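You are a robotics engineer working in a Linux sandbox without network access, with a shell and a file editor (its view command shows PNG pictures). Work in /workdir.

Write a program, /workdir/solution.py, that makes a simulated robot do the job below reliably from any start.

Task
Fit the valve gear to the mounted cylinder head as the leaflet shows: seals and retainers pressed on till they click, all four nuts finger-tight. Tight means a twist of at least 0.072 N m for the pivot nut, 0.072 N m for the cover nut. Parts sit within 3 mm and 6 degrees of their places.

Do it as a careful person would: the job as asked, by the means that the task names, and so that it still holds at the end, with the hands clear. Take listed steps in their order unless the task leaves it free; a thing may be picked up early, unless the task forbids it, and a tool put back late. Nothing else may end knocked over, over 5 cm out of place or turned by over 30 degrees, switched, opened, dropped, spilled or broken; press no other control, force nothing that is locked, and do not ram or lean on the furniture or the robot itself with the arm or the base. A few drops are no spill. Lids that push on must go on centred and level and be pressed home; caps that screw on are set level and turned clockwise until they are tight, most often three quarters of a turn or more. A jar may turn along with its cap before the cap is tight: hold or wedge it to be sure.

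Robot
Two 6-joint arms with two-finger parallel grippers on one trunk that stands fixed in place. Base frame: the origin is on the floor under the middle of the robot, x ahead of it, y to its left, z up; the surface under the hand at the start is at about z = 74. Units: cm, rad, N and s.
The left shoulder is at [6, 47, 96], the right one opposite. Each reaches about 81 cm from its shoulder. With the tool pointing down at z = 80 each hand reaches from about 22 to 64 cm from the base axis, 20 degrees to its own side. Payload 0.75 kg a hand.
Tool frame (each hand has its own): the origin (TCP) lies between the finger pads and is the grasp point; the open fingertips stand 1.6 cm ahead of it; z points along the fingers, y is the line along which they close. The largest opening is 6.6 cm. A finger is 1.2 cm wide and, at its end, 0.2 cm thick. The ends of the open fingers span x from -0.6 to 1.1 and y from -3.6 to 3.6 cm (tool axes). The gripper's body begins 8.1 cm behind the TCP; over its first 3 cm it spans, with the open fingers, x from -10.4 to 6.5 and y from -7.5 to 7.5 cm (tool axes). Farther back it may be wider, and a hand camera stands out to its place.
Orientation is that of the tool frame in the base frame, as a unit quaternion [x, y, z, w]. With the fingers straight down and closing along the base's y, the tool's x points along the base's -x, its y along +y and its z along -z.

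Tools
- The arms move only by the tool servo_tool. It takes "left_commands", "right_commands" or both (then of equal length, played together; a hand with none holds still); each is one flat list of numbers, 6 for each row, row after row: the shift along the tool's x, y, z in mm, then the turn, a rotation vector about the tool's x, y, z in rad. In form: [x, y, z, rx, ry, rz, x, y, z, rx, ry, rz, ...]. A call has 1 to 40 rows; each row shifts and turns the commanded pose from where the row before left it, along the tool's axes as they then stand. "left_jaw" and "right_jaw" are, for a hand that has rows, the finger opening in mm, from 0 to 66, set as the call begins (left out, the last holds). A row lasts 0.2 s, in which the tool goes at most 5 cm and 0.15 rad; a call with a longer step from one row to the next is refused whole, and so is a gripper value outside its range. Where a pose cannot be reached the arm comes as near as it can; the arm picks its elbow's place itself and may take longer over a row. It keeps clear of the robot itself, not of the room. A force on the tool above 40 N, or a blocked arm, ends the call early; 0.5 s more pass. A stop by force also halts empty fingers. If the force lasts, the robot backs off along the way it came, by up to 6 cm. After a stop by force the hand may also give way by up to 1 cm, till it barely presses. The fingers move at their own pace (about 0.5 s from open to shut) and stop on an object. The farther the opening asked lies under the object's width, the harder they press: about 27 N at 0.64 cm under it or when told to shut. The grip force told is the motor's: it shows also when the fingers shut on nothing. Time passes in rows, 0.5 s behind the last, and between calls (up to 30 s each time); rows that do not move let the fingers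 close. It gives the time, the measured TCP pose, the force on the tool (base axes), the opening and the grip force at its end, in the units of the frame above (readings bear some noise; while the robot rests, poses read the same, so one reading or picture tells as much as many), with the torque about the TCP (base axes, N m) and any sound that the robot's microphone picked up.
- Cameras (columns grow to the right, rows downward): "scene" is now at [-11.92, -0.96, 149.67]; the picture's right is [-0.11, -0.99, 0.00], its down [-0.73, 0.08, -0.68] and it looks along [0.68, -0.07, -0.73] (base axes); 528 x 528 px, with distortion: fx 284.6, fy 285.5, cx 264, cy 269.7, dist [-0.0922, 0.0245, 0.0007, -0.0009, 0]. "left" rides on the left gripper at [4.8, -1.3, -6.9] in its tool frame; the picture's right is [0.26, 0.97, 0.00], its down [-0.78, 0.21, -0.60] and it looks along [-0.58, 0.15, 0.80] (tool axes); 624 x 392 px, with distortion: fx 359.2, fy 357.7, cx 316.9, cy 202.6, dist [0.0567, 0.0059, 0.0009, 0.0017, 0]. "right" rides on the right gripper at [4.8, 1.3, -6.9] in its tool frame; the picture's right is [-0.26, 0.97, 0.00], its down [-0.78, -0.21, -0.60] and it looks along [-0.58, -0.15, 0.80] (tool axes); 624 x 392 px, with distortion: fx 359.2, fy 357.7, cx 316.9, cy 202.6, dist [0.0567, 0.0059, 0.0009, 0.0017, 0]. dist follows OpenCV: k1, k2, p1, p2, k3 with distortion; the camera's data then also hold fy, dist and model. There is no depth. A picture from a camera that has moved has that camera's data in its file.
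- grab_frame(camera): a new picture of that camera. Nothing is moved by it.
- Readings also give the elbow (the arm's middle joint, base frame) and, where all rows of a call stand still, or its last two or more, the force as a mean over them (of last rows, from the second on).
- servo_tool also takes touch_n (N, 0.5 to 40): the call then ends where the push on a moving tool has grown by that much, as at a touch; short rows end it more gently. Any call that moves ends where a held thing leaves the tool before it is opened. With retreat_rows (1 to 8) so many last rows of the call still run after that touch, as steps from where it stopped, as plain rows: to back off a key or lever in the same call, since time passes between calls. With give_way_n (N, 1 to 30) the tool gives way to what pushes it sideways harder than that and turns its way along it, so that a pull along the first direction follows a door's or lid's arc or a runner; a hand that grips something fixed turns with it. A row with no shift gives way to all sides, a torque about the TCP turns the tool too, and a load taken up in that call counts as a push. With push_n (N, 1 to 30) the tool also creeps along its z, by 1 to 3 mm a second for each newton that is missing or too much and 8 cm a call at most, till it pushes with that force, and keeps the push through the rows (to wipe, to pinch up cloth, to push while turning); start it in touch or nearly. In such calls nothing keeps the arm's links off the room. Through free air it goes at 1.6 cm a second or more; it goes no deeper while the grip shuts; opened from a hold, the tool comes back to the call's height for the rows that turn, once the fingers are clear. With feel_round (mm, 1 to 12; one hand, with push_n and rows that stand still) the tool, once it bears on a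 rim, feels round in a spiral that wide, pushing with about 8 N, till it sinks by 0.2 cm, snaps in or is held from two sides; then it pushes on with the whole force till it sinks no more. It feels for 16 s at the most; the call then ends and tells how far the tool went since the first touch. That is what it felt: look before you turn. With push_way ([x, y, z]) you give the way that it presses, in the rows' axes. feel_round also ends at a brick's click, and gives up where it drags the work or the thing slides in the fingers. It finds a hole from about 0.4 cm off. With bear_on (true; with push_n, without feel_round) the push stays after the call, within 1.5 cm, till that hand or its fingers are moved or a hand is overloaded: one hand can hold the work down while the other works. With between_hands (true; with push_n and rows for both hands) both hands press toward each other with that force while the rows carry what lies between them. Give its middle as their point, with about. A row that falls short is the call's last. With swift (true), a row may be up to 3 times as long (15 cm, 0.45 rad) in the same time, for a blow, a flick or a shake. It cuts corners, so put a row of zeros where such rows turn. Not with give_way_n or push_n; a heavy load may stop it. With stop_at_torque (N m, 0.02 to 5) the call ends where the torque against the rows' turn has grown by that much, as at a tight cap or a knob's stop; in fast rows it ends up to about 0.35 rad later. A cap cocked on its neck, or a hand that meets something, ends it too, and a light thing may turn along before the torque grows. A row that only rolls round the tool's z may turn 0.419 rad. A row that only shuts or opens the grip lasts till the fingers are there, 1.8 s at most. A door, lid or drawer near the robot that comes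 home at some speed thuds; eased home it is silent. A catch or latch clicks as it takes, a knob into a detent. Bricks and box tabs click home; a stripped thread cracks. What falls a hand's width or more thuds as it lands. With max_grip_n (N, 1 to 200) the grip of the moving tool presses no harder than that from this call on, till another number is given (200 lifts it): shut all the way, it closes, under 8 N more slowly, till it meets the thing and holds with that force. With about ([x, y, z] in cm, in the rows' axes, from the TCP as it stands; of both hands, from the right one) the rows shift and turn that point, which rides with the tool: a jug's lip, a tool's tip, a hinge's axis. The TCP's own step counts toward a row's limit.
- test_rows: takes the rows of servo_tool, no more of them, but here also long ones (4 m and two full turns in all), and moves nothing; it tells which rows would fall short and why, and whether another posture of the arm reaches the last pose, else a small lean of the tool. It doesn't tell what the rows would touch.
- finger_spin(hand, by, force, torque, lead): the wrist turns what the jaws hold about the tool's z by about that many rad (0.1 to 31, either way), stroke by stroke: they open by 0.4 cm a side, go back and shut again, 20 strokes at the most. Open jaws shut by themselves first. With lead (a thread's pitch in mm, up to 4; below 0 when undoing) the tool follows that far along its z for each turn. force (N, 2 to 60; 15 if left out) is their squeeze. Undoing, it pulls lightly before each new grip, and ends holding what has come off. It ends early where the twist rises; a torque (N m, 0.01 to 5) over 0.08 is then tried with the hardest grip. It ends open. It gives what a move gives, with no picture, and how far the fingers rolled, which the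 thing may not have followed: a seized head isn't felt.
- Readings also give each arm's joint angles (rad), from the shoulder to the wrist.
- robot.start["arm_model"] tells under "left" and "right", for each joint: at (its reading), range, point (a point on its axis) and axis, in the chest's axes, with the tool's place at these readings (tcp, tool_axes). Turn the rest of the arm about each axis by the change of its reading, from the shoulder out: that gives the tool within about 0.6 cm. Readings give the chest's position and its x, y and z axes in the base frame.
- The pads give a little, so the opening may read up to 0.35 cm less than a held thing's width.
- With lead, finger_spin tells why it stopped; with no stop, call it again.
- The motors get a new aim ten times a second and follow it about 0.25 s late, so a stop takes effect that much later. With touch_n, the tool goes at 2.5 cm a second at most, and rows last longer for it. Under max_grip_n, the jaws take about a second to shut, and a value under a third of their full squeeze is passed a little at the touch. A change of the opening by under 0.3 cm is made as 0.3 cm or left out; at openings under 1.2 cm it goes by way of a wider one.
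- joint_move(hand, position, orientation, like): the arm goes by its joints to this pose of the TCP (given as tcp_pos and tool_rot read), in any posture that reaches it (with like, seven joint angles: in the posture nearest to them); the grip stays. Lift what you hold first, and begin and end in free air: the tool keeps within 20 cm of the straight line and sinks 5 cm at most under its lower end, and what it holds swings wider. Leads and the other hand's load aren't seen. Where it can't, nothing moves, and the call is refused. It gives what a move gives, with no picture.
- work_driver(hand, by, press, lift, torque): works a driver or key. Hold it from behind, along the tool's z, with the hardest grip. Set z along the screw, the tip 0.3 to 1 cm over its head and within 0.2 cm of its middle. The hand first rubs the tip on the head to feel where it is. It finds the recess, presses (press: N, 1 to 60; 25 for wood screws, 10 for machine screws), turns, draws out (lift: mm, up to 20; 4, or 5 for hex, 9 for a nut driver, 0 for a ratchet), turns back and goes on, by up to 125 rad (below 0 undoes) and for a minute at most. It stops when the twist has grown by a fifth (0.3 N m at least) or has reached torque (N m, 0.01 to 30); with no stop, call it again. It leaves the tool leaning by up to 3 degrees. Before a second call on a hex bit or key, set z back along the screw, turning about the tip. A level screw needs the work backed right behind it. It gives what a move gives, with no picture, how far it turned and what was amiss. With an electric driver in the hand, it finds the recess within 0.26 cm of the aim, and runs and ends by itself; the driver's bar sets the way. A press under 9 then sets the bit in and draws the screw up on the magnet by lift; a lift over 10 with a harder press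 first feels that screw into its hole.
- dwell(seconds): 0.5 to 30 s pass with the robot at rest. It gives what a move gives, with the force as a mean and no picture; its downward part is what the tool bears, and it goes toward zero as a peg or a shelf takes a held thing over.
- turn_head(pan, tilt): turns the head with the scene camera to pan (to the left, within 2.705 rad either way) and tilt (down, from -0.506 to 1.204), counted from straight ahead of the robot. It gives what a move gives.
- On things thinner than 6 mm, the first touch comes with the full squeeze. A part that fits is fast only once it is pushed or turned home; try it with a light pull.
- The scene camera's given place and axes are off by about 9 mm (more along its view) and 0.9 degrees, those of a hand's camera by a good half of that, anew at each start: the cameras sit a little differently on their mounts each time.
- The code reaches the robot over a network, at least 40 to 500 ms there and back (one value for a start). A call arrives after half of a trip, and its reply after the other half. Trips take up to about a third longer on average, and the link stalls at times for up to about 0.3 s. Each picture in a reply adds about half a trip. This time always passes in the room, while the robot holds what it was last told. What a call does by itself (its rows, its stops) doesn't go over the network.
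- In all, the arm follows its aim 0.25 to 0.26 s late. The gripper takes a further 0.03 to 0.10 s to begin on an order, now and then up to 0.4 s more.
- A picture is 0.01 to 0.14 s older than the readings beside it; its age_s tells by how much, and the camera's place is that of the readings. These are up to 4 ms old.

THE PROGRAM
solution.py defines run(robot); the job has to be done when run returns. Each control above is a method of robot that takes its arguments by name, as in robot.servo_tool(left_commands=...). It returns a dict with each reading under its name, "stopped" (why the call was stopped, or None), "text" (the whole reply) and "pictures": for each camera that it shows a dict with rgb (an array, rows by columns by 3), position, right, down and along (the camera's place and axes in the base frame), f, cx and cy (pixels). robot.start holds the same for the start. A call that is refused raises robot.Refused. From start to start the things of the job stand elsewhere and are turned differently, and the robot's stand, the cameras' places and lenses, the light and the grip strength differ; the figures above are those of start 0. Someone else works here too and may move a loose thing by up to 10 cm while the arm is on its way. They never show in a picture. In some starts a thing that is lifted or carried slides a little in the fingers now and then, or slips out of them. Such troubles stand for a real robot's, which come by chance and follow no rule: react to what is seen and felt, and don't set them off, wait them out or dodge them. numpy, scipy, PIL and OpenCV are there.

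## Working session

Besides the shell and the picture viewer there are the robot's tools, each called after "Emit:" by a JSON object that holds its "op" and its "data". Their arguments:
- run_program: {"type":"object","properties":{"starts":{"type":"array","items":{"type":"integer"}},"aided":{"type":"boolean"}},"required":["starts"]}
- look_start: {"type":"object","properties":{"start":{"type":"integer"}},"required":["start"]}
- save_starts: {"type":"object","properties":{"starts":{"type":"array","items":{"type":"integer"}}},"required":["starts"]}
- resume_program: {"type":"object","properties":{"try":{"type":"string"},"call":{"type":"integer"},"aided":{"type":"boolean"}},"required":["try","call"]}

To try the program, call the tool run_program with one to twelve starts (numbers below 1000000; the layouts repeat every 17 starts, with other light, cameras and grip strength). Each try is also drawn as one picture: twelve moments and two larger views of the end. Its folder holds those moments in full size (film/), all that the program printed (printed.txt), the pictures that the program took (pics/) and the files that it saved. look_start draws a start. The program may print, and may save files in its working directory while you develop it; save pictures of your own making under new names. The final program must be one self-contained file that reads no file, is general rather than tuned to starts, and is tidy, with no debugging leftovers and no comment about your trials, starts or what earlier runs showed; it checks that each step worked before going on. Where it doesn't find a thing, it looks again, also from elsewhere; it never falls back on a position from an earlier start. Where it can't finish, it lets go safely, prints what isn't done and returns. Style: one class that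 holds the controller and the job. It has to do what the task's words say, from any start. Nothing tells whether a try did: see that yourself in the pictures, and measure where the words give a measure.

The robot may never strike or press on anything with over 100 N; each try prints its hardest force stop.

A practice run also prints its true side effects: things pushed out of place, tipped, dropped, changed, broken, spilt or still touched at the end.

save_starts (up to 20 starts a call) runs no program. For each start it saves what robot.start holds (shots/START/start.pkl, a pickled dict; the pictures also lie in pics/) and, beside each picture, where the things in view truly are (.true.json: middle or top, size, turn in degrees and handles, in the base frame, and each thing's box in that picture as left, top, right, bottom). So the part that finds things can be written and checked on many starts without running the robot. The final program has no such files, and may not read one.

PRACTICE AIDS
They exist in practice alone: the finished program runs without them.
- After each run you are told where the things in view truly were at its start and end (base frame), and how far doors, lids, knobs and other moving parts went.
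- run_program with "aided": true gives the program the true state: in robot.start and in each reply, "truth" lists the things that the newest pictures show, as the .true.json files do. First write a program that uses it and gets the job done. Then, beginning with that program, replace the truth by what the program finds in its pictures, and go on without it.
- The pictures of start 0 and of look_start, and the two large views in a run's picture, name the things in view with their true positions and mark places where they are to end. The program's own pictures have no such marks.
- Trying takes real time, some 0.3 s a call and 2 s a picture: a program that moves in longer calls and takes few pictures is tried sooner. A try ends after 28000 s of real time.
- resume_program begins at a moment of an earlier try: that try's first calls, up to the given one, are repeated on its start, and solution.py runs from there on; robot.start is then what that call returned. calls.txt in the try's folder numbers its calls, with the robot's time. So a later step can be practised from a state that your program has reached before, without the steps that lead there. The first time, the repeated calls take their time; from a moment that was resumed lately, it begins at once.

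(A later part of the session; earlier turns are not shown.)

```bash
cd /workdir; for s in 93 110; do echo == $s; awk '/CHECKPOINT S/{p=1} p' runs/049_start$s/log.txt | grep -E "PLAN|WATCH|crossed|SHOVE|before|after|TROUBLE|INSPECT|DONE|!!|FAILED|gripped|NO |option|swung" | cut -c1-170; done; for s in 102 104 111; do echo == $s; awk '/CHECKPOINT S/{p=1} p' runs/049_start$s/log.txt | grep -E "PLAN|TROUBLE|INSPECT|DONE|!!|FAILED|gripped|NO |LAID|past" | cut -c1-170; done
```

```text
== 93
230 #60   shove option 1.5 0 inf
230 #60   shove option 1.5 -23 inf
230 #60   shove option 3.0 -90 inf
230 #60   shove option 3.0 -68 6.75
230 #60   shove option 3.0 -45 8.4
230 #60 SHOVE rocker [59.33 -1.29] [ 1.58 -3.84  0.  ] right rod 55.0 False
230 #60   before TRUE [-18.7 -14.9   0. ] yaw -35 tilt 0
276 #70 gripped rod 0.48 24.1
285 #73     swung score 0.91 len 40 [-1.5  2.1  0.2] [ 0.3  0.7 -0.3]
285 #73 WATCH 0.34 0.16
290 #76     swung score 0.91 len 39 [ 0.5  1.2 -0.1] [ 0.6 -0.3 -0.1]
290 #76     swung score 0.71 len 113 [ 0.6  2.  -0.1] [ 0.9  0.4 -0.1]
290 #76     crossed 0.94 0.71 113.72 [ 0.61  1.84 -0.25  0.09  0.15  0.03]
314 #83     swung score 0.82 len 39 [ 1.   0.2 -1. ] [-0.5  0.1 -0.4]
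318 #85     swung score 0.87 len 44 [-0.3  4.5 -6. ] [-3.7  0.7  0.6]
318 #85   after TRUE [ 9.1 -3.2  0. ] yaw 73 tilt 0 expected [10.2  -6.31]
318 #85   shove option 1.5 0 inf
318 #85   shove option 1.5 -23 inf
318 #85   shove option 3.0 -90 inf
318 #85   shove option 3.0 -68 0.52
318 #85 SHOVE rocker [59.39 -1.5 ] [ 1.58 -3.84  0.  ] right rod 50.56 False
318 #85   before TRUE [ 9.1 -3.2  0. ] yaw 73 tilt 0
340 #87     swung score 0.79 len 42 [0.6 0.6 0.1] [ 0.3 -0.3 -0. ]
340 #87 WATCH 0.35 0.13
344 #90     swung score 0.81 len 42 [ 0.2  0.  -0.1] [-0.  -0.1 -0. ]
344 #90     swung score 0.73 len 113 [-0.7 -2.9  1.6] [-1.7  1.6 -0.1]
344 #90     crossed 0.84 0.73 113.37 [-1.1  -2.25  1.93 -2.27  1.24  0.01]
367 #98     swung score 0.88 len 41 [-0.  -0.1  0.5] [-0.1 -0.2  0. ]
370 #100     swung score 0.88 len 40 [ 0.1  0.3 -0.6] [0.  0.3 0.2]
370 #100   after TRUE [ 9.1 -3.2  0. ] yaw 73 tilt 0 expected [10.27 -6.55]
370 #100   shove option 1.5 0 inf
370 #100   shove option 1.5 -23 inf
370 #100   shove option 3.0 -90 inf
370 #100   shove option 3.0 -68 0.58
370 #100 SHOVE rocker [59.43 -1.4 ] [ 1.58 -3.84  0.  ] right rod 52.68 False
370 #100   before TRUE [ 9.1 -3.2  0. ] yaw 73 tilt 0
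389 #102     swung score 0.83 len 40 [-0.6 -0.4 -0.3] [-0.2  0.3 -0. ]
389 #102 WATCH 0.35 0.14
394 #105     swung score 0.82 len 40 [ 0.  -0.1 -0.1] [-0. -0. -0.]
394 #105     swung score 0.68 len 117 [ 0.8  2.5 -0.1] [ 1.1 -0.3 -0. ]
394 #105     crossed 0.82 0.68 117.32 [ 1.01  2.12  0.17  0.72 -0.39 -0.12]
418 #113     swung score 0.90 len 41 [-0.2  0.2  0.5] [ 0.  -0.3  0. ]
421 #115     swung score 0.87 len 41 [-0.2 -0.1  0.9] [-0.1 -0.5 -0. ]
427 #117     swung score 0.83 len 40 [-0.2 -0.2  0.4] [-0.1  0.2  0.1]
433 #119     swung score 0.90 len 41 [-0.  -0.3  0.6] [-0.1 -0.3 -0.2]
437 #121     swung score 0.87 len 41 [-0.1  0.3 -1.2] [0.1 0.6 0.1]
437 #121   after TRUE [ 9.1 -3.2  0. ] yaw 73 tilt 0 expected [10.43 -6.4 ]
437 #121   shove option 1.5 0 inf
437 #121   shove option 1.5 -23 inf
437 #121   shove option 3.0 -90 inf
437 #121   shove option 3.0 -68 0.52
437 #121 SHOVE rocker [59.46 -1.46] [ 1.58 -3.84  0.  ] right rod 52.86 False
437 #121   before TRUE [ 9.1 -3.2  0. ] yaw 73 tilt 0
456 #123     swung score 0.83 len 41 [-0.5 -0.1 -0.1] [-0.1  0.3 -0. ]
456 #123 WATCH 0.35 0.14
460 #126     swung score 0.83 len 41 [ 0.1  0.2 -0.1] [ 0.1 -0.1 -0. ]
460 #126     swung score 0.72 len 119 [2.3 4.5 0.2] [ 2.1 -1.4 -0.1]
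460 #126     crossed 0.85 0.72 119.91 [ 2.39  4.33 -0.01  2.34 -1.3  -0.03]
489 #137     swung score 0.67 len 41 [-0.1 -0.2  0.5] [ 0.3 -0.1  0.1]
489 #137   after TRUE [ 9.1 -3.2  0. ] yaw 73 tilt 0 expected [10.41 -6.46]
489 #137   shove option 1.5 0 inf
489 #137   shove option 1.5 -23 inf
489 #137   shove option 3.0 -90 inf
489 #137   shove option 3.0 -68 0.58
489 #137 SHOVE rocker [59.31 -1.5 ] [ 1.58 -3.84  0.  ] right rod 50.48 False
489 #137   before TRUE [ 9.1 -3.2  0. ] yaw 73 tilt 0
510 #139     swung score 0.82 len 42 [ 0.8 -0.5  0.1] [-0.2 -0.4 -0. ]
510 #139 WATCH 0.35 0.13
514 #142     swung score 0.82 len 42 [0.7 1.4 0.3] [ 0.7 -0.4  0. ]
514 #142     swung score 0.70 len 118 [0.9 0.  0.7] [ 0.3 -0.5 -0. ]
514 #142     crossed 0.82 0.7 118.47 [ 0.51  0.78  0.52  0.84 -0.39  0.17]
556 #156   after TRUE [ 9.2 -3.4  0. ] yaw 73 tilt 0 expected [10.25 -6.45]
556 #156   shove option 1.5 0 inf
556 #156   shove option 1.5 22 inf
556 #156   shove option 1.5 -45 1.18
556 #156   shove option 1.5 -23 inf
556 #156 SHOVE rocker [59.52 -1.79] [ 1.87 -1.88  0.  ] right rod 48.89 False
556 #156   before TRUE [ 9.2 -3.4  0. ] yaw 73 tilt 0
580 #159     swung score 0.83 len 42 [-1.1  1.5 -0. ] [0.7 0.5 0. ]
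580 #159 WATCH 0.35 0.14
584 #162     swung score 0.82 len 42 [-0.  -0.2 -0.1] [-0.1  0.  -0. ]
584 #162     swung score 0.83 len 83 [2.6 0.3 0.8] [ 0.5 -0.7 -0.1]
584 #162     crossed 0.81 0.83 83.29 [ 1.65  1.9   1.29  0.83 -0.65  0.05]
607 #170   after TRUE [ 9.2 -3.4  0. ] yaw 73 tilt 0 expected [10.68 -4.89]
607 #170   shove option 1.5 0 inf
607 #170   shove option 1.5 22 inf
607 #170   shove option 1.5 -45 0.87
607 #170 SHOVE rocker [59.59 -1.78] [ 1.87 -1.88  0.  ] right rod 47.49 False
607 #170   before TRUE [ 9.2 -3.4  0. ] yaw 73 tilt 0
629 #173     swung score 0.83 len 42 [-0.9  1.3  0.2] [0.6 0.4 0.1]
629 #173 WATCH 0.35 0.14
634 #176     swung score 0.85 len 43 [0.1 0.1 0.1] [ 0. -0.  0.]
634 #176     swung score 0.81 len 81 [2.9 0.4 0.1] [ 0.3 -1.3 -0.1]
634 #176     crossed 0.82 0.81 81.76 [ 1.94  2.02  0.35  1.09 -1.01  0.08]
657 #185   after TRUE [10.7 -4.5  0. ] yaw 85 tilt 0 expected [10.65 -4.93]
657 #186     swung score 0.93 len 53 [ 13.6  -1.7 -14.3] [ -0.8 -10.    0.4]
682 #192 PLAN rocker [61.06 -2.8 ] right t35 B skew c9.4 at[-2.5  0. ] h85>-75 STAGE [ 39.57 -15.01]
708 #201 gripped rocker 0.0 18.8
710 #202 TROUBLE the fingers missed the rocker
714 #204 PLAN rocker [ 31.63 -13.29] left t25 A c2.8 at[0. 0.] h-37>0 
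734 #214 gripped rocker 1.58 24.1
== 110
222 #54   shove option 1.5 0 inf
222 #54   shove option 1.5 -23 inf
222 #54   shove option 3.0 -90 inf
222 #54   shove option 3.0 -68 6.35
222 #54   shove option 3.0 -45 7.94
222 #54 SHOVE rocker [59.22 -1.33] [ 1.59 -3.84  0.  ] right rod 55.0 False
222 #54   before TRUE [-18.7 -14.9   0. ] yaw -35 tilt 0
270 #65 gripped rod 0.46 27.9
279 #68     swung score 0.84 len 45 [-1.5  1.8  0.6] [ 0.1  0.5 -0.6]
279 #68 WATCH 0.34 0.16
284 #71     swung score 0.84 len 48 [-0.  -0.8 -0.1] [-0.5 -0.1 -0. ]
284 #71     swung score 0.69 len 107 [ 0.2 -1.  -0.5] [-0.9  1.3 -0.6]
284 #71     crossed 0.85 0.69 107.86 [-0.02 -0.71 -0.5  -1.85  0.9  -0.41]
311 #79     swung score 0.72 len 53 [ -1.9   8.5 -26.2] [-12.8   1.9   1.7]
315 #81     swung score 0.68 len 58 [-2.3 -1.  -8.6] [-3.3  1.2  1.1]
315 #81   after TRUE [ 9.  -3.1  0. ] yaw 71 tilt 0 expected [10.21 -6.37]
315 #81   shove option 3.0 -68 0.7
315 #81 SHOVE rocker [59.17 -1.13] [ 1.58 -3.84  0.  ] right rod 42.69 False
315 #81   before TRUE [ 9.  -3.1  0. ] yaw 71 tilt 0
328 #83     swung score 0.83 len 50 [-19.2 -34.8   3.7] [-16.6   9.3   0.1]
328 #83 WATCH 0.34 0.15
333 #86     swung score 0.82 len 44 [0.  0.  0.2] [-0.  0. -0.]
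333 #86     swung score 0.77 len 48 [ 2.2  1.5 -0.8] [ 1.  -0.6 -0. ]
333 #86     crossed 0.83 0.77 48.43 [ 1.77  2.51 -0.4   0.96 -0.66  0.01]
371 #97     swung score 0.81 len 54 [ -1.5   8.1 -26.6] [-10.6   0.7   1. ]
371 #97   after TRUE [ 9.  -3.1  0. ] yaw 71 tilt 0 expected [10.12 -6.1 ]
371 #97   shove option 3.0 -90 1.8
371 #97   shove option 3.0 -68 0.65
371 #97 SHOVE rocker [59.21 -1.26] [ 1.58 -3.84  0.  ] right rod 50.04 False
371 #97   before TRUE [ 9.  -3.1  0. ] yaw 71 tilt 0
386 #99     swung score 0.65 len 52 [-0.8 -5.2 -0.5] [-2.6  0.4  0.1]
386 #99 WATCH 0.34 0.14
390 #102     swung score 0.67 len 52 [-1.  -1.7 -0.1] [-0.8  0.5  0.1]
390 #102     swung score 0.76 len 65 [-10.7 -14.6  -0.6] [-6.1  2.9  0.5]
390 #102     crossed 0.32 0.76 65.31 [-10.72 -14.69  -0.69  -6.14   2.97   0.51]
417 #110   after TRUE [ 9.  -3.1  0. ] yaw 71 tilt 0 expected [10.01 -6.18]
417 #110   shove option 1.5 0 inf
417 #110   shove option 1.5 -23 inf
417 #110   shove option 3.0 -90 1.66
417 #110   shove option 3.0 -68 0.74
417 #110 SHOVE rocker [59.34 -1.37] [ 1.58 -3.84  0.  ] right rod 60.25 False
417 #110   before TRUE [ 9.  -3.1  0. ] yaw 71 tilt 0
441 #113     swung score 0.78 len 64 [ 7.5 23.4  4.6] [21.  -4.9  1.2]
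441 #113 WATCH 0.35 0.13
445 #116     swung score 0.77 len 63 [ 0.6  2.3 -0.6] [ 1.1 -0.3 -0.1]
445 #116     swung score 0.29 len 91 [ -5.6 -25.6  -9.8] [-13.9   1.9   0.2]
445 #116 TROUBLE a pose is out of reach
452 #120     swung score 0.77 len 60 [ 0.7  2.7 -1.3] [ 1.5 -0.4 -0.1]
471 #126   shove option 1.5 0 inf
471 #126   shove option 1.5 -23 inf
471 #126   shove option 3.0 -90 inf
471 #126   shove option 3.0 -68 inf
471 #126   shove option 3.0 -45 inf
471 #126 NO PLAN
== 102
242 #61 TROUBLE the gasket lies otherwise than it seemed from afar
260 #71 gripped gasket 0.61 8.1
278 #78 LAID FLAT [ 29.37 -20.33]
286 #80 PLAN gasket [ 29.47 -20.61] right t0 A c0.8 at[-4.7 -2.3] h-60>90 
293 #82 TROUBLE the gasket lies otherwise than it seemed from afar
296 #83 PLAN gasket [ 29.43 -20.47] right t15 A c3.3 at[-4.7 -2.3] h120>90 
320 #93 gripped gasket 0.61 3.1
340 #105     past mm [-0.8 -0.2] z 15.29 deg [-0.6  0.  -0.1] F [2. 2. 2.] w 0.61 TRUE [ 0.1 -0.1 15.3] yaw 180 tilt 0
387 #131 INSPECT v53 gasket score 0.75 sure 0.80 len 314 seat 0.80 other 0.42 [-0.05  0.07  9.37] yaw 0 tilt 0 True TRUE [0.  0.  9.4] yaw 180 tilt 0
387 #131 DONE gasket TRUE [0.  0.  9.4] yaw 180 tilt 0
== 104
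307 #75 TROUBLE the gasket lies otherwise than it seemed from afar
330 #85 gripped gasket 0.59 8.0
343 #92 LAID FLAT [ 38.24 -15.52]
374 #102 PLAN gasket [ 38.35 -15.55] left t25 A c1.5 at[-4.7  2.3] h-90>-90 
388 #105 TROUBLE the gasket lies otherwise than it seemed from afar
390 #106 TROUBLE no hand can take the gasket
409 #107 TROUBLE no hand can take the gasket
428 #108 TROUBLE no hand can take the gasket
447 #109 TROUBLE no hand can take the gasket
465 #110 TROUBLE no hand can take the gasket
465 #110 FAILED Traceback (most recent call last):
== 111
221 #62 gripped gasket 0.61 4.7
235 #69 LAID FLAT [ 40.51 -28.01]
239 #71 PLAN gasket [ 40.37 -27.97] right t20 A c1.6 at[-4.7 -2.3] h-179>91 
251 #73 TROUBLE the gasket lies otherwise than it seemed from afar
253 #74 PLAN gasket [ 40.26 -27.94] right t20 A c5.2 at[-4.7 -2.3] h-180>91 
271 #84 gripped gasket 0.6 5.8
291 #96     past mm [-1.  -0.6] z 15.9 deg [ 2.6 -4.2  0.5] F [-1. -0.  2.] w 0.6 TRUE [ 0.   0.  15.8] yaw -179 tilt 5
304 #105     past mm [-0.6 -0.2] z 15.33 deg [ 0.  -0.6 -0.1] F [ 0. -0.  2.] w 0.6 TRUE [ 0.   0.  15.4] yaw 180 tilt 1
321 #113 INSPECT v40 gasket score 0.75 sure 0.80 len 289 seat 0.80 other 0.58 [-0.01  0.05  9.36] yaw -0 tilt 0 True TRUE [0.1 0.1 9.4] yaw 180 tilt 0
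321 #113 DONE gasket TRUE [0.1 0.1 9.4] yaw 180 tilt 0
```

```bash
cd /workdir; ls; ls runs | tail -12; wc -l src/*; cat dev/lg.sh; cat /tmp/t8.py
```

```text
dev
pics
runs
shots
solution.py
src
src_047
start0
047_start94
047_start95
047_start96
048_start87
048_start88
048_start89
048_start96
049_start102
049_start104
049_start110
049_start111
049_start93
   193 src/a_geom.py
   209 src/b_view.py
   257 src/c_parts.py
    87 src/d_arm.py
   279 src/e_drive.py
   242 src/f_see.py
   512 src/g_plan.py
   457 src/h_act.py
   357 src/i_find.py
   148 src/j_job.py
  2741 total
#!/bin/sh
# usage: lg.sh run  -> condensed log
grep -v '^\S* \S*   v[0-9]\|rolled\|down mm\|stroke \|press [0-9]\|CHECKPOINT [0-9]\|shove option' /workdir/runs/$1/log.txt | cut -c1-${2:-190}
import sys; sys.path.insert(0,'/workdir/dev')
exec(open('/workdir/dev/devjob.py').read())
def moves(run):
    f=open('/workdir/runs/%s/moves.pkl'%run,'rb'); out=[]
    while 1:
        try: out.append(Loader(f).load())
        except EOFError: return out
run=sys.argv[1]; t0,t1=map(float,sys.argv[3:5])
J=Dev.resume(Record(start={'clock':0}),'/workdir/runs/%s/ck_%s.pkl'%(run,sys.argv[2])); spot=J.seats[int(sys.argv[2])-1]
for m in moves(run):
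    if t0<m['t0']<t1:
        arm=[a for a in J.arms if a.name==m['arm']][0]; H=inv(J.head.pose)
        def tip(q): T=H@J.tool(arm,q); return (apply(T,[0,0,1.6])-[*spot.place[:2,3],0]).round(2), round(bearing(T[:3,2])/DEG)
        print('%.0f'%m['t0'],m['by'],len(m['path']),'goal',*tip(m['path'][-1]),'got',*tip(m['q1']),m['ok'])
        print('       dq',np.degrees(m['path'][-1]-m['q0']).round(2),'aim-goal',np.degrees(m['aim']-m['path'][-1]).round(2),'got-goal',np.degrees(m['q1']-m['path'][-1]).round(2),'way',m['way'].round(1)); print('       lag0',np.degrees(m['lag'][:,0]).round(2), 'q',m['q1'].round(2))
```

```bash
cd /workdir; cat src/h_act.py
```

```text
    # ---------------------------------------------------------------- taking and leaving

    def aim_at(self, arm, point, distance, heading, tilt, over):
        """The tool's pose at which its camera has the point at this distance, just past the fingertips."""
        axes = tool_axes(heading, tilt, over)
        way = axes @ arm.mount[:3, :3] @ unit(np.array([0, 0.12, 1]))
        return pose(point - way * distance - axes @ arm.mount[:3, 3], axes=axes)

    def widest(self, tool, width, thing):
        """The widest useful opening that keeps the fingers off the neighbours."""
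        spares = (2.4, 1.8, 1.3)
        return width + next((spare for spare in spares if self.clearance(tool, width + spare, thing) > 0.6), 0.9)

    def locate(self, arm, thing, around=0.0):
        """Sights a thing from close by, a rod with its stand, and also what stands so far around it."""
        view, target = self.look(arm), thing.base or thing
        in_view = sees(view, apply(target.pose, self.clouds[target.name][::7]), self.blockers(view, target)).mean() > 0.25
        least = (0.55 if has_toppled(target) else 0.65) * usual_score(target.name, target.pose)
        if not self.sight(view, target, least) and in_view:
            self.lose(target, False)
            self.tried = None
            raise Trouble(f"the {thing.name} is no longer where it was")
        if thing.base:
            self.find_lean(view, thing)
        for other in self.things:
            apart = norm((other.pose - thing.pose)[:2, 3]) - other.form.radius
            if other is not target and not other.base and other.name != "leaflet" and apart < around:
                self.sight(view, other, 0.8 * usual_score(other.name, other.pose))

    def find_lean(self, view, rod):
        """Finds how a rod leans within the play of its hole in the stand."""
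        upright, block = rod.base.pose @ pose(rod.offset[:3, 3], yaw_of(rod.offset)), [(self.forms["stand"], rod.base.pose)]
        leans = [np.zeros(3)] + [level(angle * DEG) * 2.5 * DEG for angle in range(0, 360, 45)]
        fits = [fit(view, rod.form, upright, [0.05, 0.05, 0.03, 2 * DEG, 2 * DEG, 0.001], block, 5,
                    upright @ pose(axes=turn(lean)), 6) for lean in leans]
        found = max(fits, key=lambda f: (f.score - 0.4) * f.length - 0.5 * f.surprise ** 2)
        if found.score > 0.6 and found.length > 12:
            rod.offset = pose(rod.offset[:3, 3], axes=(inv(rod.base.pose) @ found.pose)[:3, :3])
            rod.pose = rod.base.pose @ rod.offset
        self.note("   lean", found.score, found.length, lean_of(found.pose) / DEG, self.true_near("rod", rod.pose))

    def pick(self, thing, plan):
        """Closes in on a thing by sight, takes it and lifts it."""
        arm, hold = plan.arm, plan.hold
        grip = inv(thing.pose) @ plan.start @ hold.take

        def grasp(rise=0.0):
            return shifted(thing.pose @ grip, (rise + self.dip_of(thing.pose @ grip, hold.span)) * UP)

        dip = self.dip_of(thing.pose @ grip, hold.span)
        self.travel(arm, self.stand_off(arm, grasp(), thing), max(hold.span + 2, 3.5))
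        self.locate(arm, thing, 4 + thing.form.radius)
        askew = norm(step_between(self.tool(arm), grasp())[3:]) > 12 * DEG
        sagged = thing.name == "gasket" and self.dip_of(thing.pose @ grip, hold.span) > dip + 0.08
        if askew or sagged or self.reach_cost(arm, thing, thing.pose, grip, hold.span, 0.06) == math.inf:
            self.shunned[self.tried] -= 0.7
            raise Trouble(f"the {thing.name} lies otherwise than it seemed from afar")
        self.slide(arm, grasp(1.3), opening=self.widest(grasp(), hold.span, thing))
        self.locate(arm, thing)
        self.slide(arm, grasp(0.4), speed=0.6)
        self.settle(arm, grasp(), 0.09, 0.09, tries=7)
        if thing.name == "gasket" and self.dip_of(thing.pose @ grip, hold.span) > 0.1:
            self.slide(arm, grasp(-0.2), push=-4 * UP)
        self.shut(arm, SQUEEZE.get(thing.name, 200))
        self.note("gripped", thing.name, arm.opening, arm.squeeze)
        if abs(arm.opening - hold.width) > 0.4:
            self.grip(arm, hold.span + 0.9)
            self.shunned[thing.name] += 1
            if not thing.seat:
                self.lose(thing, True)
            raise Trouble(f"the fingers missed the {thing.name}")
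        self.forget(thing)
        tool, tip = self.tool(arm), pose([0, 0, 1.4])
        slip = np.kron(np.eye(2), tool[:3, :3].T) @ step_between(tool @ tip, thing.pose @ grip @ tip) * [1, 0, 1, 0, 1, 0]
        arm.holds = Record(thing=thing, hold=hold, seen=False, place=nudged(tip, slip) @ inv(tip) @ inv(hold.place))
        self.slide(arm, shifted(tool, self.rise_of(thing) * (thing.pose[:3, 2] if thing.base else UP)), speed=0.7, free=False)

    def back_off(self, arm, rise=1.5):
        """Draws the empty hand up and back from where it worked."""
        tool, best = self.tool(arm), (-math.inf, None)
        for up, back in ((rise + 1, 3), (rise + 3, 0), (1, rise + 3), (rise + 1, 1), (0, rise + 2), (1, 1)):
            goal = shifted(tool, up * UP - back * tool[:3, 2])
            path = self.line(arm, [goal])
            if path is not None:
                room = min(self.clearance(blend(tool, goal, share), arm.opening, limit=0.6) for share in (0.2, 0.4, 0.7, 1))
                best = max(best, (room + 0.01 * (up + back), path), key=lambda row: row[0])
        self.glide(arm, best[1] or [arm.q - [0, 0.06, 0, 0, 0, 0]], 1.2, free=False)

    def let_go(self, arm, spare=0.7):
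        held, arm.holds = arm.holds, None
        self.grip(arm, held.hold.width + spare)

    def set_down(self, arm, place):
        """Stands the held thing on the table, a rod in its stand."""
        held = arm.holds
        if held.thing.name == "rod":
            hole = min(self.free_holes(), key=lambda hole: norm((hole.base.pose @ hole.place - place)[:2, 3]))
            return self.put_on(arm, hole, place)

        def goal(rise):
            tool = shifted(place, rise * UP) @ inv(held.place)
            return shifted(tool, self.dip_of(tool, held.hold.width) * UP)

        self.travel(arm, goal(2.0))
        self.look(arm)
        self.slide(arm, goal(0.4), speed=0.6)
        self.slide(arm, goal(-0.1), speed=0.2, free=False)
        self.let_go(arm, 0.9)
        self.things.append(self.new_thing(held.thing.name, place, 0.5))
        self.back_off(arm)

    def put_aside(self, arm):
        """Leaves the held thing on a free place, as upright as the way it lies in the fingers allows."""
        self.look(arm)
        thing, grip, width = arm.holds.thing, inv(arm.holds.place), arm.holds.hold.width
        rows = [(strain + 0.03 * norm((place - thing.pose)[:2, 3]), place) for turns in self.free_poses(thing)
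                for strain, place in self.choices(arm, grip, turns, rise=2.0)[:3]]
        _, place = self.cheapest(sorted(rows, key=lambda row: row[0])[:60],
                                 lambda at: self.reach_cost(arm, thing, at, grip, width, -0.3))
        if place is not None:
            return self.set_down(arm, place)
        _, tool = self.plan_release(arm, thing, grip, width, self.free_places(thing, 8))
        self.travel(arm, None if tool is None else shifted(tool, 2 * UP))
        self.slide(arm, tool, speed=0.4)
        self.let_go(arm, 1.2)
        thing.pose = tool @ inv(grip)
        self.lose(thing, True)
        self.slide(arm, shifted(tool, -2.5 * tool[:3, 2]), speed=0.5, free=False)
        self.back_off(arm)

    def shove(self, thing, push):
        """Pushes a part a little way over the bench and finds it again."""
        arm, was = push.arm, middle_of(thing)
        if push.rod:
            self.pick(push.rod, push)
        self.travel(arm, shifted(push.place @ push.grip, 3.5 * UP), None if arm.holds else 3.5)
        self.locate(arm, thing, 3)
        if arm.holds:
            arm.holds.base = self.head
            self.post_watch(arm, push.place @ push.grip)
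            self.take_aim(arm)
        grip = pose(0.25 * UP) @ inv(arm.holds.place) if arm.holds else push.grip
        start = shifted(push.place @ grip, (middle_of(thing) - was) * [1, 1, 0])
        self.slide(arm, shifted(start, 1.5 * UP), speed=0.5, opening=None if arm.holds else 0.0, pause=4)
        self.slide(arm, shifted(start, 0.3 * UP), speed=0.3, free=False)
        self.settle(arm, start, 0.12, 0.1, inv(grip)[:3, 3], free=False)
        ran = self.slide(arm, shifted(start, push.shift), speed=0.3, free=False)
        end = shifted(self.tool(arm), -0.6 * unit(push.shift))
        thing.pose = shifted(thing.pose, (end - start)[:3, 3] * [1, 1, 0])
        self.lose(thing, thing.name == "spring" or has_toppled(thing))
        self.slide(arm, end, shifted(end, 3.5 * UP), speed=0.5, free=False)
        if not ran:
            self.shunned[arm.name, "push"] += 1
            raise Trouble(f"the hand met something while pushing the {thing.name}")
        self.seek(thing.name)

    # ------------------------------------------------------------------------- fitting

    @staticmethod
    def goal(arm, z, aside=(0, 0), yaw=0.0):
        """The tool's pose at which the held part stands over its seat at this height."""
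        held = arm.holds
        return held.frame @ shifted(held.seated, [*aside, z - held.seated[2, 3]]) @ pose(yaw=yaw) @ inv(held.place)

    @staticmethod
    def marks_of(arm):
        """The points of the held part that have to meet a stud or a hole."""
        return EARS if arm.holds.thing.name == "gasket" else np.zeros((1, 3))

    def height(self, arm, pick=max):
        """How high the held part is over its base; of the gasket, one ear is picked."""
        held = arm.holds
        return pick(apply(inv(held.frame) @ self.tool(arm) @ held.place, self.marks_of(arm))[:, 2])

    def is_past(self, arm, gate, depth, slack):
        """Whether the held part is so far under a height; a rod or the gasket must also be in line with its seat."""
        held, marks = arm.holds, self.marks_of(arm)
        offset = inv(held.frame @ held.seated) @ self.tool(arm) @ held.place
        along = (gate - self.height(arm)) * offset[:3, 2] * (held.thing.name == "rod")
        miss = np.linalg.norm((apply(offset, marks) + along - marks)[:, :2], axis=1).max()
        return self.height(arm) < gate - depth and (held.thing.name not in WATCHED or miss < (slack if held.checked else 0.7))

    @staticmethod
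    def is_rolling(arm, angle):
        """Whether the hand holds the gasket, and that has rolled in the fingers by more than this."""
        return arm.holds.thing.name == "gasket" and lean_of(arm.holds.place @ arm.holds.hold.place) > angle

    def post_watch(self, arm, goal):
        """Has the other hand's camera watch this hand on its way to a pose, if there is room for it."""
        post = self.plan_watch(arm, goal)
        if post is not None:
            self.swing(self.partner(arm), post, 6.6)

    def take_aim(self, arm):
        """Looks how the held part stands to its base, also with the other hand's camera if that is watching."""
        held, other = arm.holds, None if self.partner(arm).parked else self.watch(arm)
        view = self.look(arm)
        held.frame = self.pose_in(view, held.base)
        held.checked = bool(other) and self.cross_check(view, other)
        if not (view.shows_load or held.checked):
            raise Trouble(f"the {held.thing.name} does not show between the fingers")

    def leave_on(self, spot, offset):
        """Notes that a seat now has a part, which has this pose in its base's frame."""
        self.forget(spot.part)
        spot.part = self.new_thing(spot.name, spot.base.pose @ offset)
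        spot.part.seat, spot.part.base, spot.part.offset = spot if spot.base is self.head else None, spot.base, offset
        self.things.append(spot.part)

    def pass_gate(self, arm, spot, gate):
        """Eases the held part past a stud's tip, a step or a hole's rim; tells whether it went."""
        tight, limp, depth = gate != spot.entry, spot.name == "gasket", 0.55 + 2 * spot.sway
        for attempt in range(8):
            aside = level(attempt * 2.4)[:2] * max(0.06, 0.6 * spot.sway) * math.sqrt(max(attempt - 1, 0))
            self.slide(arm, self.goal(arm, gate + 0.4, aside), speed=0.5, free=not tight)
            self.settle(arm, self.goal(arm, gate + 0.3, aside), 0.06, 0.25, arm.holds.place[:3, 3], tries=3 + 3 * limp, free=False)
            self.state(arm, "over %.2f" % gate)
            if spot.sway:
                self.wiggle(arm, self.goal(arm, gate - 0.6, aside), spot.sway, 8)
            elif (attempt or tight) and not limp:
                self.wiggle(arm, self.goal(arm, gate - 0.25, aside), 0.09, 4)
            else:
                self.slide(arm, self.goal(arm, gate - 0.15, aside), speed=0.15, free=False)
            self.slide(arm, self.goal(arm, gate - depth, aside), speed=0.15, free=False)
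            self.take_aim(arm)
            self.state(arm, "past")
            if self.is_past(arm, gate, 0.6 * depth, 0.35):
                return True
            self.lift_over(arm, gate)
            if self.is_rolling(arm, 9 * DEG):
                break
        return False

    def lift_over(self, arm, gate):
        self.slide(arm, shifted(self.tool(arm), (gate + 0.6 - self.height(arm, min)) * UP), speed=0.5, free=False)
        self.take_aim(arm)

    def lead_down(self, arm, spot, lowest):
        """Takes a part that has passed its gates as low as it goes; tells whether it is still past them."""
        limp = spot.name == "gasket"
        while self.height(arm) > lowest + 0.25:
            was = self.height(arm)
            path = self.line(arm, [self.goal(arm, max(was - 1.0, lowest))])
            if path is None:
                break
            self.glide(arm, path, 0.25, free=False)
            if limp:
                self.take_aim(arm)
            self.state(arm, "down")
            if was - self.height(arm) < 0.4 * min(was - lowest, 1.0) or self.is_rolling(arm, 14 * DEG):
                if spot.name == "rod":
                    self.take_aim(arm)
                break
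        return spot.name not in WATCHED or self.is_past(arm, spot.gates[-1], 0.2, 0.7)

    def bring_over(self, arm, spot, end):
        """Carries the held part to just above what leads it to its seat."""
        held = arm.holds
        held.base, held.frame, held.seated = spot.base, spot.base.pose, inv(spot.base.pose) @ end
        self.travel(arm, self.goal(arm, spot.entry + 1.3))
        self.take_aim(arm)
        self.slide(arm, self.goal(arm, spot.entry + 0.7), speed=0.6)
        if spot.name in WATCHED and spot.base is self.head:
            self.post_watch(arm, self.goal(arm, spot.leave))
        self.take_aim(arm)

    def put_on(self, arm, spot, end):
        """Leads the held part down to its seat, or as near to it as the fingers can go, and lets go."""
        held = arm.holds
        self.bring_over(arm, spot, end)
        lowest = self.depth_for(spot.base.pose @ held.seated, inv(held.place), held.hold.width - 0.2, spot)[0]
        if lowest > spot.gates[-1]:
            raise Trouble(f"the {spot.name} has shifted too far in the fingers")
        lowest = min(lowest, spot.gates[-1] - 0.55)
        self.sounds.clear()
        for tries_left in (2, 1, 0):
            passed = all(self.pass_gate(arm, spot, gate) for gate in spot.gates)
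            if passed and self.lead_down(arm, spot, lowest):
                break
            if not (passed and tries_left):
                raise Trouble(f"the {spot.name} does not go on")
            self.lift_over(arm, spot.entry)
        self.let_go(arm)
        self.leave_on(spot, held.seated)
        self.back_off(arm, 1.5 if spot.name in PRESSED else 3)
        if spot.name in PRESSED:
            self.press(spot)

    def press(self, spot):
        """Presses a part down with both fingertips, harder and harder, till it clicks."""
        arm, axes = self.plan_press(spot)
        self.travel(arm, pressing_pose(spot, self.head.pose, axes, spot.entry + 1.2), 2.6)
        head = self.pose_in(self.look(arm), self.head)
        top = pressing_pose(spot, head, axes, spot.place[2, 3])
        self.slide(arm, pressing_pose(spot, head, axes, spot.entry + 0.5), speed=0.6, opening=PRESSED[spot.name][1], pause=4)
        self.slide(arm, shifted(top, 0.7 * UP), speed=0.3, free=False)
        self.settle(arm, shifted(top, 0.5 * UP), 0.07, 0.3, tries=3, free=False)
        self.slide(arm, top, speed=0.2, free=False)
        slid = False
        for force in (6, 12, 18, 24, 30 + 4 * min(spot.efforts, 2)):
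            ran = self.slide(arm, top, push=-force * UP) if not (self.clicked() or slid) else False
            slid = arm.opening > PRESSED[spot.name][1] + 0.2 or self.tool(arm)[2, 3] < top[2, 3] - 0.7
            self.note("    press", force, step_between(top, self.tool(arm))[:3] * 10, arm.force, arm.opening)
            if not ran:
                break
        spot.done, spot.efforts = self.clicked(), spot.efforts + (not slid)
        if slid:
            self.grip(arm, grips_of(spot.name)[0][4] + 0.5)
        self.slide(arm, shifted(top, 0.5 * UP), speed=0.3, free=False)
        self.slide(arm, pressing_pose(spot, head, axes, spot.entry + 0.3), speed=0.6, free=False)
        self.back_off(arm, 2)

    def clicked(self):
        return "snap" in self.sounds or "click" in self.sounds

    # ---------------------------------------------------------------------------- nuts

    def start_nut(self, arm, spot, end):
        """Sets the held nut on its stud and turns it till the thread holds it against a light pull."""
        held = arm.holds
        self.bring_over(arm, spot, end)
        for attempt in range(8):
            aside = level(attempt * 2.4)[:2] * 0.06 * math.sqrt(max(attempt - 1, 0))
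            self.slide(arm, self.goal(arm, spot.entry + 0.4, aside), speed=0.5)
            self.settle(arm, self.goal(arm, spot.entry + 0.3, aside), 0.05, 0.25, held.place[:3, 3], tries=4, free=False)
            self.wiggle(arm, self.goal(arm, spot.leave - 0.2, aside), 0.07 if attempt else 0.03, 3)
            self.state(arm, "on")
            self.slide(arm, *(self.goal(arm, spot.leave - 0.25, aside, -angle * DEG) for angle in range(10, 61, 10)),
                       speed=2.5, free=False)
            self.state(arm, "turned")
            self.slide(arm, self.goal(arm, spot.leave + 0.6, aside, -60 * DEG), speed=0.15, free=False)
            self.take_aim(arm)
            self.state(arm, "pulled")
            if self.height(arm) < spot.leave + 0.27:
                self.slide(arm, self.goal(arm, spot.leave, aside, -60 * DEG), speed=0.3, free=False)
                self.let_go(arm, 0.9)
                self.leave_on(spot, shifted(held.seated, (spot.leave - spot.place[2, 3]) * UP) @ pose(yaw=-60 * DEG))
                self.back_off(arm, 1.0)
                return
            self.slide(arm, *(self.goal(arm, spot.entry + 0.8, yaw=-angle * DEG) for angle in range(60, -1, -10)), speed=3)
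            self.take_aim(arm)
        raise Trouble(f"the {spot.name} does not take the thread")

    def tighten(self, spot):
        """Turns a started nut stroke by stroke, till it stands still and its corners force a firm grip apart."""
        nut, (*_, flats, width, _) = spot.part, grips_of(spot.name)[0]
        plan = self.plan_strokes(spot, width)
        arm, head, z, trim, misses = plan.arm, self.head.pose, nut.offset[2, 3], 0.0, 0
        self.note("STROKES", arm.name, np.degrees([plan.tilt, plan.first, plan.last]), plan.over)

        def at(heading, rise=0.0):
            return shifted(stroke_pose(spot, head, z, heading, plan.tilt, plan.over), (trim + rise) * UP)

        def swing_to(heading):
            now = plan.first + wrap(yaw_of(self.tool(arm) @ inv(at(plan.first))) + 1) - 1
            headings = np.linspace(now, heading, int(abs(heading - now) / (8 * DEG)) + 2)[1:]
            self.slide(arm, *map(at, headings), speed=4, free=False)
            return arm.opening

        first, doubtful = plan.first - (plan.first - yaw_of(nut.pose) - flats + 5 * DEG) % (60 * DEG) + 5 * DEG, False
        self.travel(arm, at(first, 1.8), width + 1.1)
        head = self.pose_in(self.look(arm), self.head)
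        self.slide(arm, at(first, 0.3), speed=0.5)
        for stroke in range(70):
            self.settle(arm, at(first), 0.12, 0.17, turned=3 * DEG, tries=4, free=False)
            stops = [first - angle * DEG for angle in ((2, 15, 30, 45) if doubtful else (25,))]
            stops = [heading for heading in stops if heading > plan.last] + [plan.last]
            self.grip(arm, 0, 5, max_grip_n=24 if doubtful else 16)
            if arm.opening > width + 0.12:
                self.grip(arm, 0, 2)
            sunk = apply(at(first), [0, 0, 1.6])[2] - apply(self.tool(arm), [0, 0, 1.6])[2] > 0.3
            widths = [math.inf] if sunk or arm.opening > width + 0.22 else [*map(swing_to, stops)]
            self.grip(arm, width + 1.0, 2)
            self.stroked(stroke, widths, width, doubtful, z, trim, arm)
            if min(widths) < width - 0.3 or max(widths) > width + 0.28:
                trim, misses = trim + (0.1 if min(widths) > width - 0.3 else -0.1), misses + 1
                if abs(trim) > 0.45 or misses > 12:
                    raise Trouble(f"the fingers keep missing the {spot.name}")
            elif doubtful and np.max(widths - np.minimum.accumulate(widths)) > 0.07:
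                spot.efforts += 1
                break
            else:
                doubtful = max(widths) > width + 0.03
                z = max(z - PITCH * (first - plan.last) / (2 * math.pi), spot.place[2, 3])
            first = plan.first
            swing_to(first)
        self.leave_on(spot, shifted(nut.offset, (z - nut.offset[2, 3]) * UP))
        self.slide(arm, at(plan.last, 1.2), speed=0.6, free=False)
        self.back_off(arm, 1)

    # ------------------------------------------------------------------------- checking

    def side_views(self, thing):
        """Rows of (free arm, tool pose) from which a thing's height shows, the best first."""
        point, rows = middle_of(thing), []
        point[2] = apply(thing.pose, thing.form.corners)[:, 2].max() - 0.5
        for arm, swerve, tilt, distance in itertools.product(self.arms, np.arange(-1.2, 1.3, 0.4), (5, 20), (16, 21)):
            heading = bearing(point - arm.links.shoulder) + swerve
            tool = self.aim_at(arm, point, distance + thing.form.radius, heading, tilt * DEG, 0)
            if not arm.holds and self.strain(arm, tool) < 3 and self.clearance(tool, 6.6) >= 1.5:
                view = Record(**{**vars(arm.view), "pose": tool @ arm.mount, "held": [(fingers_form(6.6), inv(arm.mount))]})
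                edge = outline(view, thing.form, thing.pose, self.blockers(view, thing))
                turning = np.abs(self.joints_for(arm, tool) - arm.q).max()
                rows.append((edge.weights @ np.abs(edge.jacobian[:, 2]) * (0.3 if arm.parked else 1 - 0.1 * turning), arm, tool))
        chosen = []
        for _, arm, tool in sorted(rows, key=lambda row: -row[0]):
            if all(norm(step_between(tool, other)[3:]) > 0.7 for _, other in chosen):
                chosen.append((arm, tool))
        return chosen

    @staticmethod
    def perches(spot):
        """The poses, from its seat, in which a part may have come to rest."""
        rises = np.arange(0, spot.entry + 0.3 - spot.place[2, 3], 0.3)
        poses = [pose(rise * UP, yaw) for rise in rises for yaw in (np.arange(4) * 15 * DEG if "nut" in spot.name else (0,))]
        if spot.name == "gasket":
            for tilt, side, yaw in itertools.product(np.arange(-32, 33, 8) * DEG, (5.7, -5.7), (-8 * DEG, 0, 8 * DEG)):
                poses.append(pose([0, side, 4.6 * abs(math.sin(tilt))], axes=about_z(yaw) @ about_y(tilt)) @ pose([0, -side, 0]))
            for tilt, x, z in itertools.product(np.arange(-30, 31, 10) * DEG, (-3, -1.5, 0, 1.5, 3), (2, 3.3, 4.6)):
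                poses.append(pose([x, 0, z], axes=about_y(tilt)))
        return poses

    def inspect(self, spot):
        """Looks at a seat from the side; its part's pose in the head's frame and how sure that is."""
        thing, best = spot.part, Record(sure=0.0)
        seated = pose(spot.place[:3, 3], yaw_of(thing.offset))
        spread = [0.1, 0.1, 0.15, 0.05, 0.05, 0.1 if PERIOD[spot.name] else 0.001]
        for count, (arm, tool) in enumerate(self.side_views(thing)[:3]):
            self.travel(arm, tool, 6.6)
            view = self.look(arm)
            head, others = self.pose_in(view, self.head), self.blockers(view, thing)
            self.read_colours(view)
            fits = [fit(view, thing.form, head @ seated @ perch, spread, others, reach=4, tries=8) for perch in self.perches(spot)]
            for found in fits:
                found.offset = inv(head) @ found.pose
                found.sure = found.score * self.tinted(view, spot.name, found.pose, others)
                found.sure += 0.05 * self.is_seated(spot, found.offset)
            self.inspected(view, spot, head, fits, max(fits, key=lambda f: f.sure))
            best = max(fits + [best], key=lambda f: f.sure)
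            if best.sure > SEEN and (self.is_seated(spot, best.offset) or count or "nut" in spot.name):
                break
        return best

    def tinted(self, view, name, place, others):
        """Up to 1, how well the pixels in which a part should show have its tint."""
        if name not in LOOKS or LOOKS[name][0] == "steel":
            return 1.0
        points = apply(place, self.clouds[name][::3])
        u, v = np.round(project(view, points[sees(view, points, [(self.forms[name], place), *others])])).astype(int).T
        return min(0.4 + swell(view.tints[LOOKS[name][0]], 1)[v, u].sum() / (len(u) + 1) / LOOKS[name][1], 1.0)

    @staticmethod
    def is_seated(spot, offset):
        miss = step_between(spot.place, offset)
        turned = abs(wrap(yaw_of(offset), spot.period)) if spot.period else 0
        return bool(norm(miss[:2]) < 0.25 and abs(miss[2]) < 0.3 and lean_of(offset) < 5.5 * DEG and turned < 4.5 * DEG)
```

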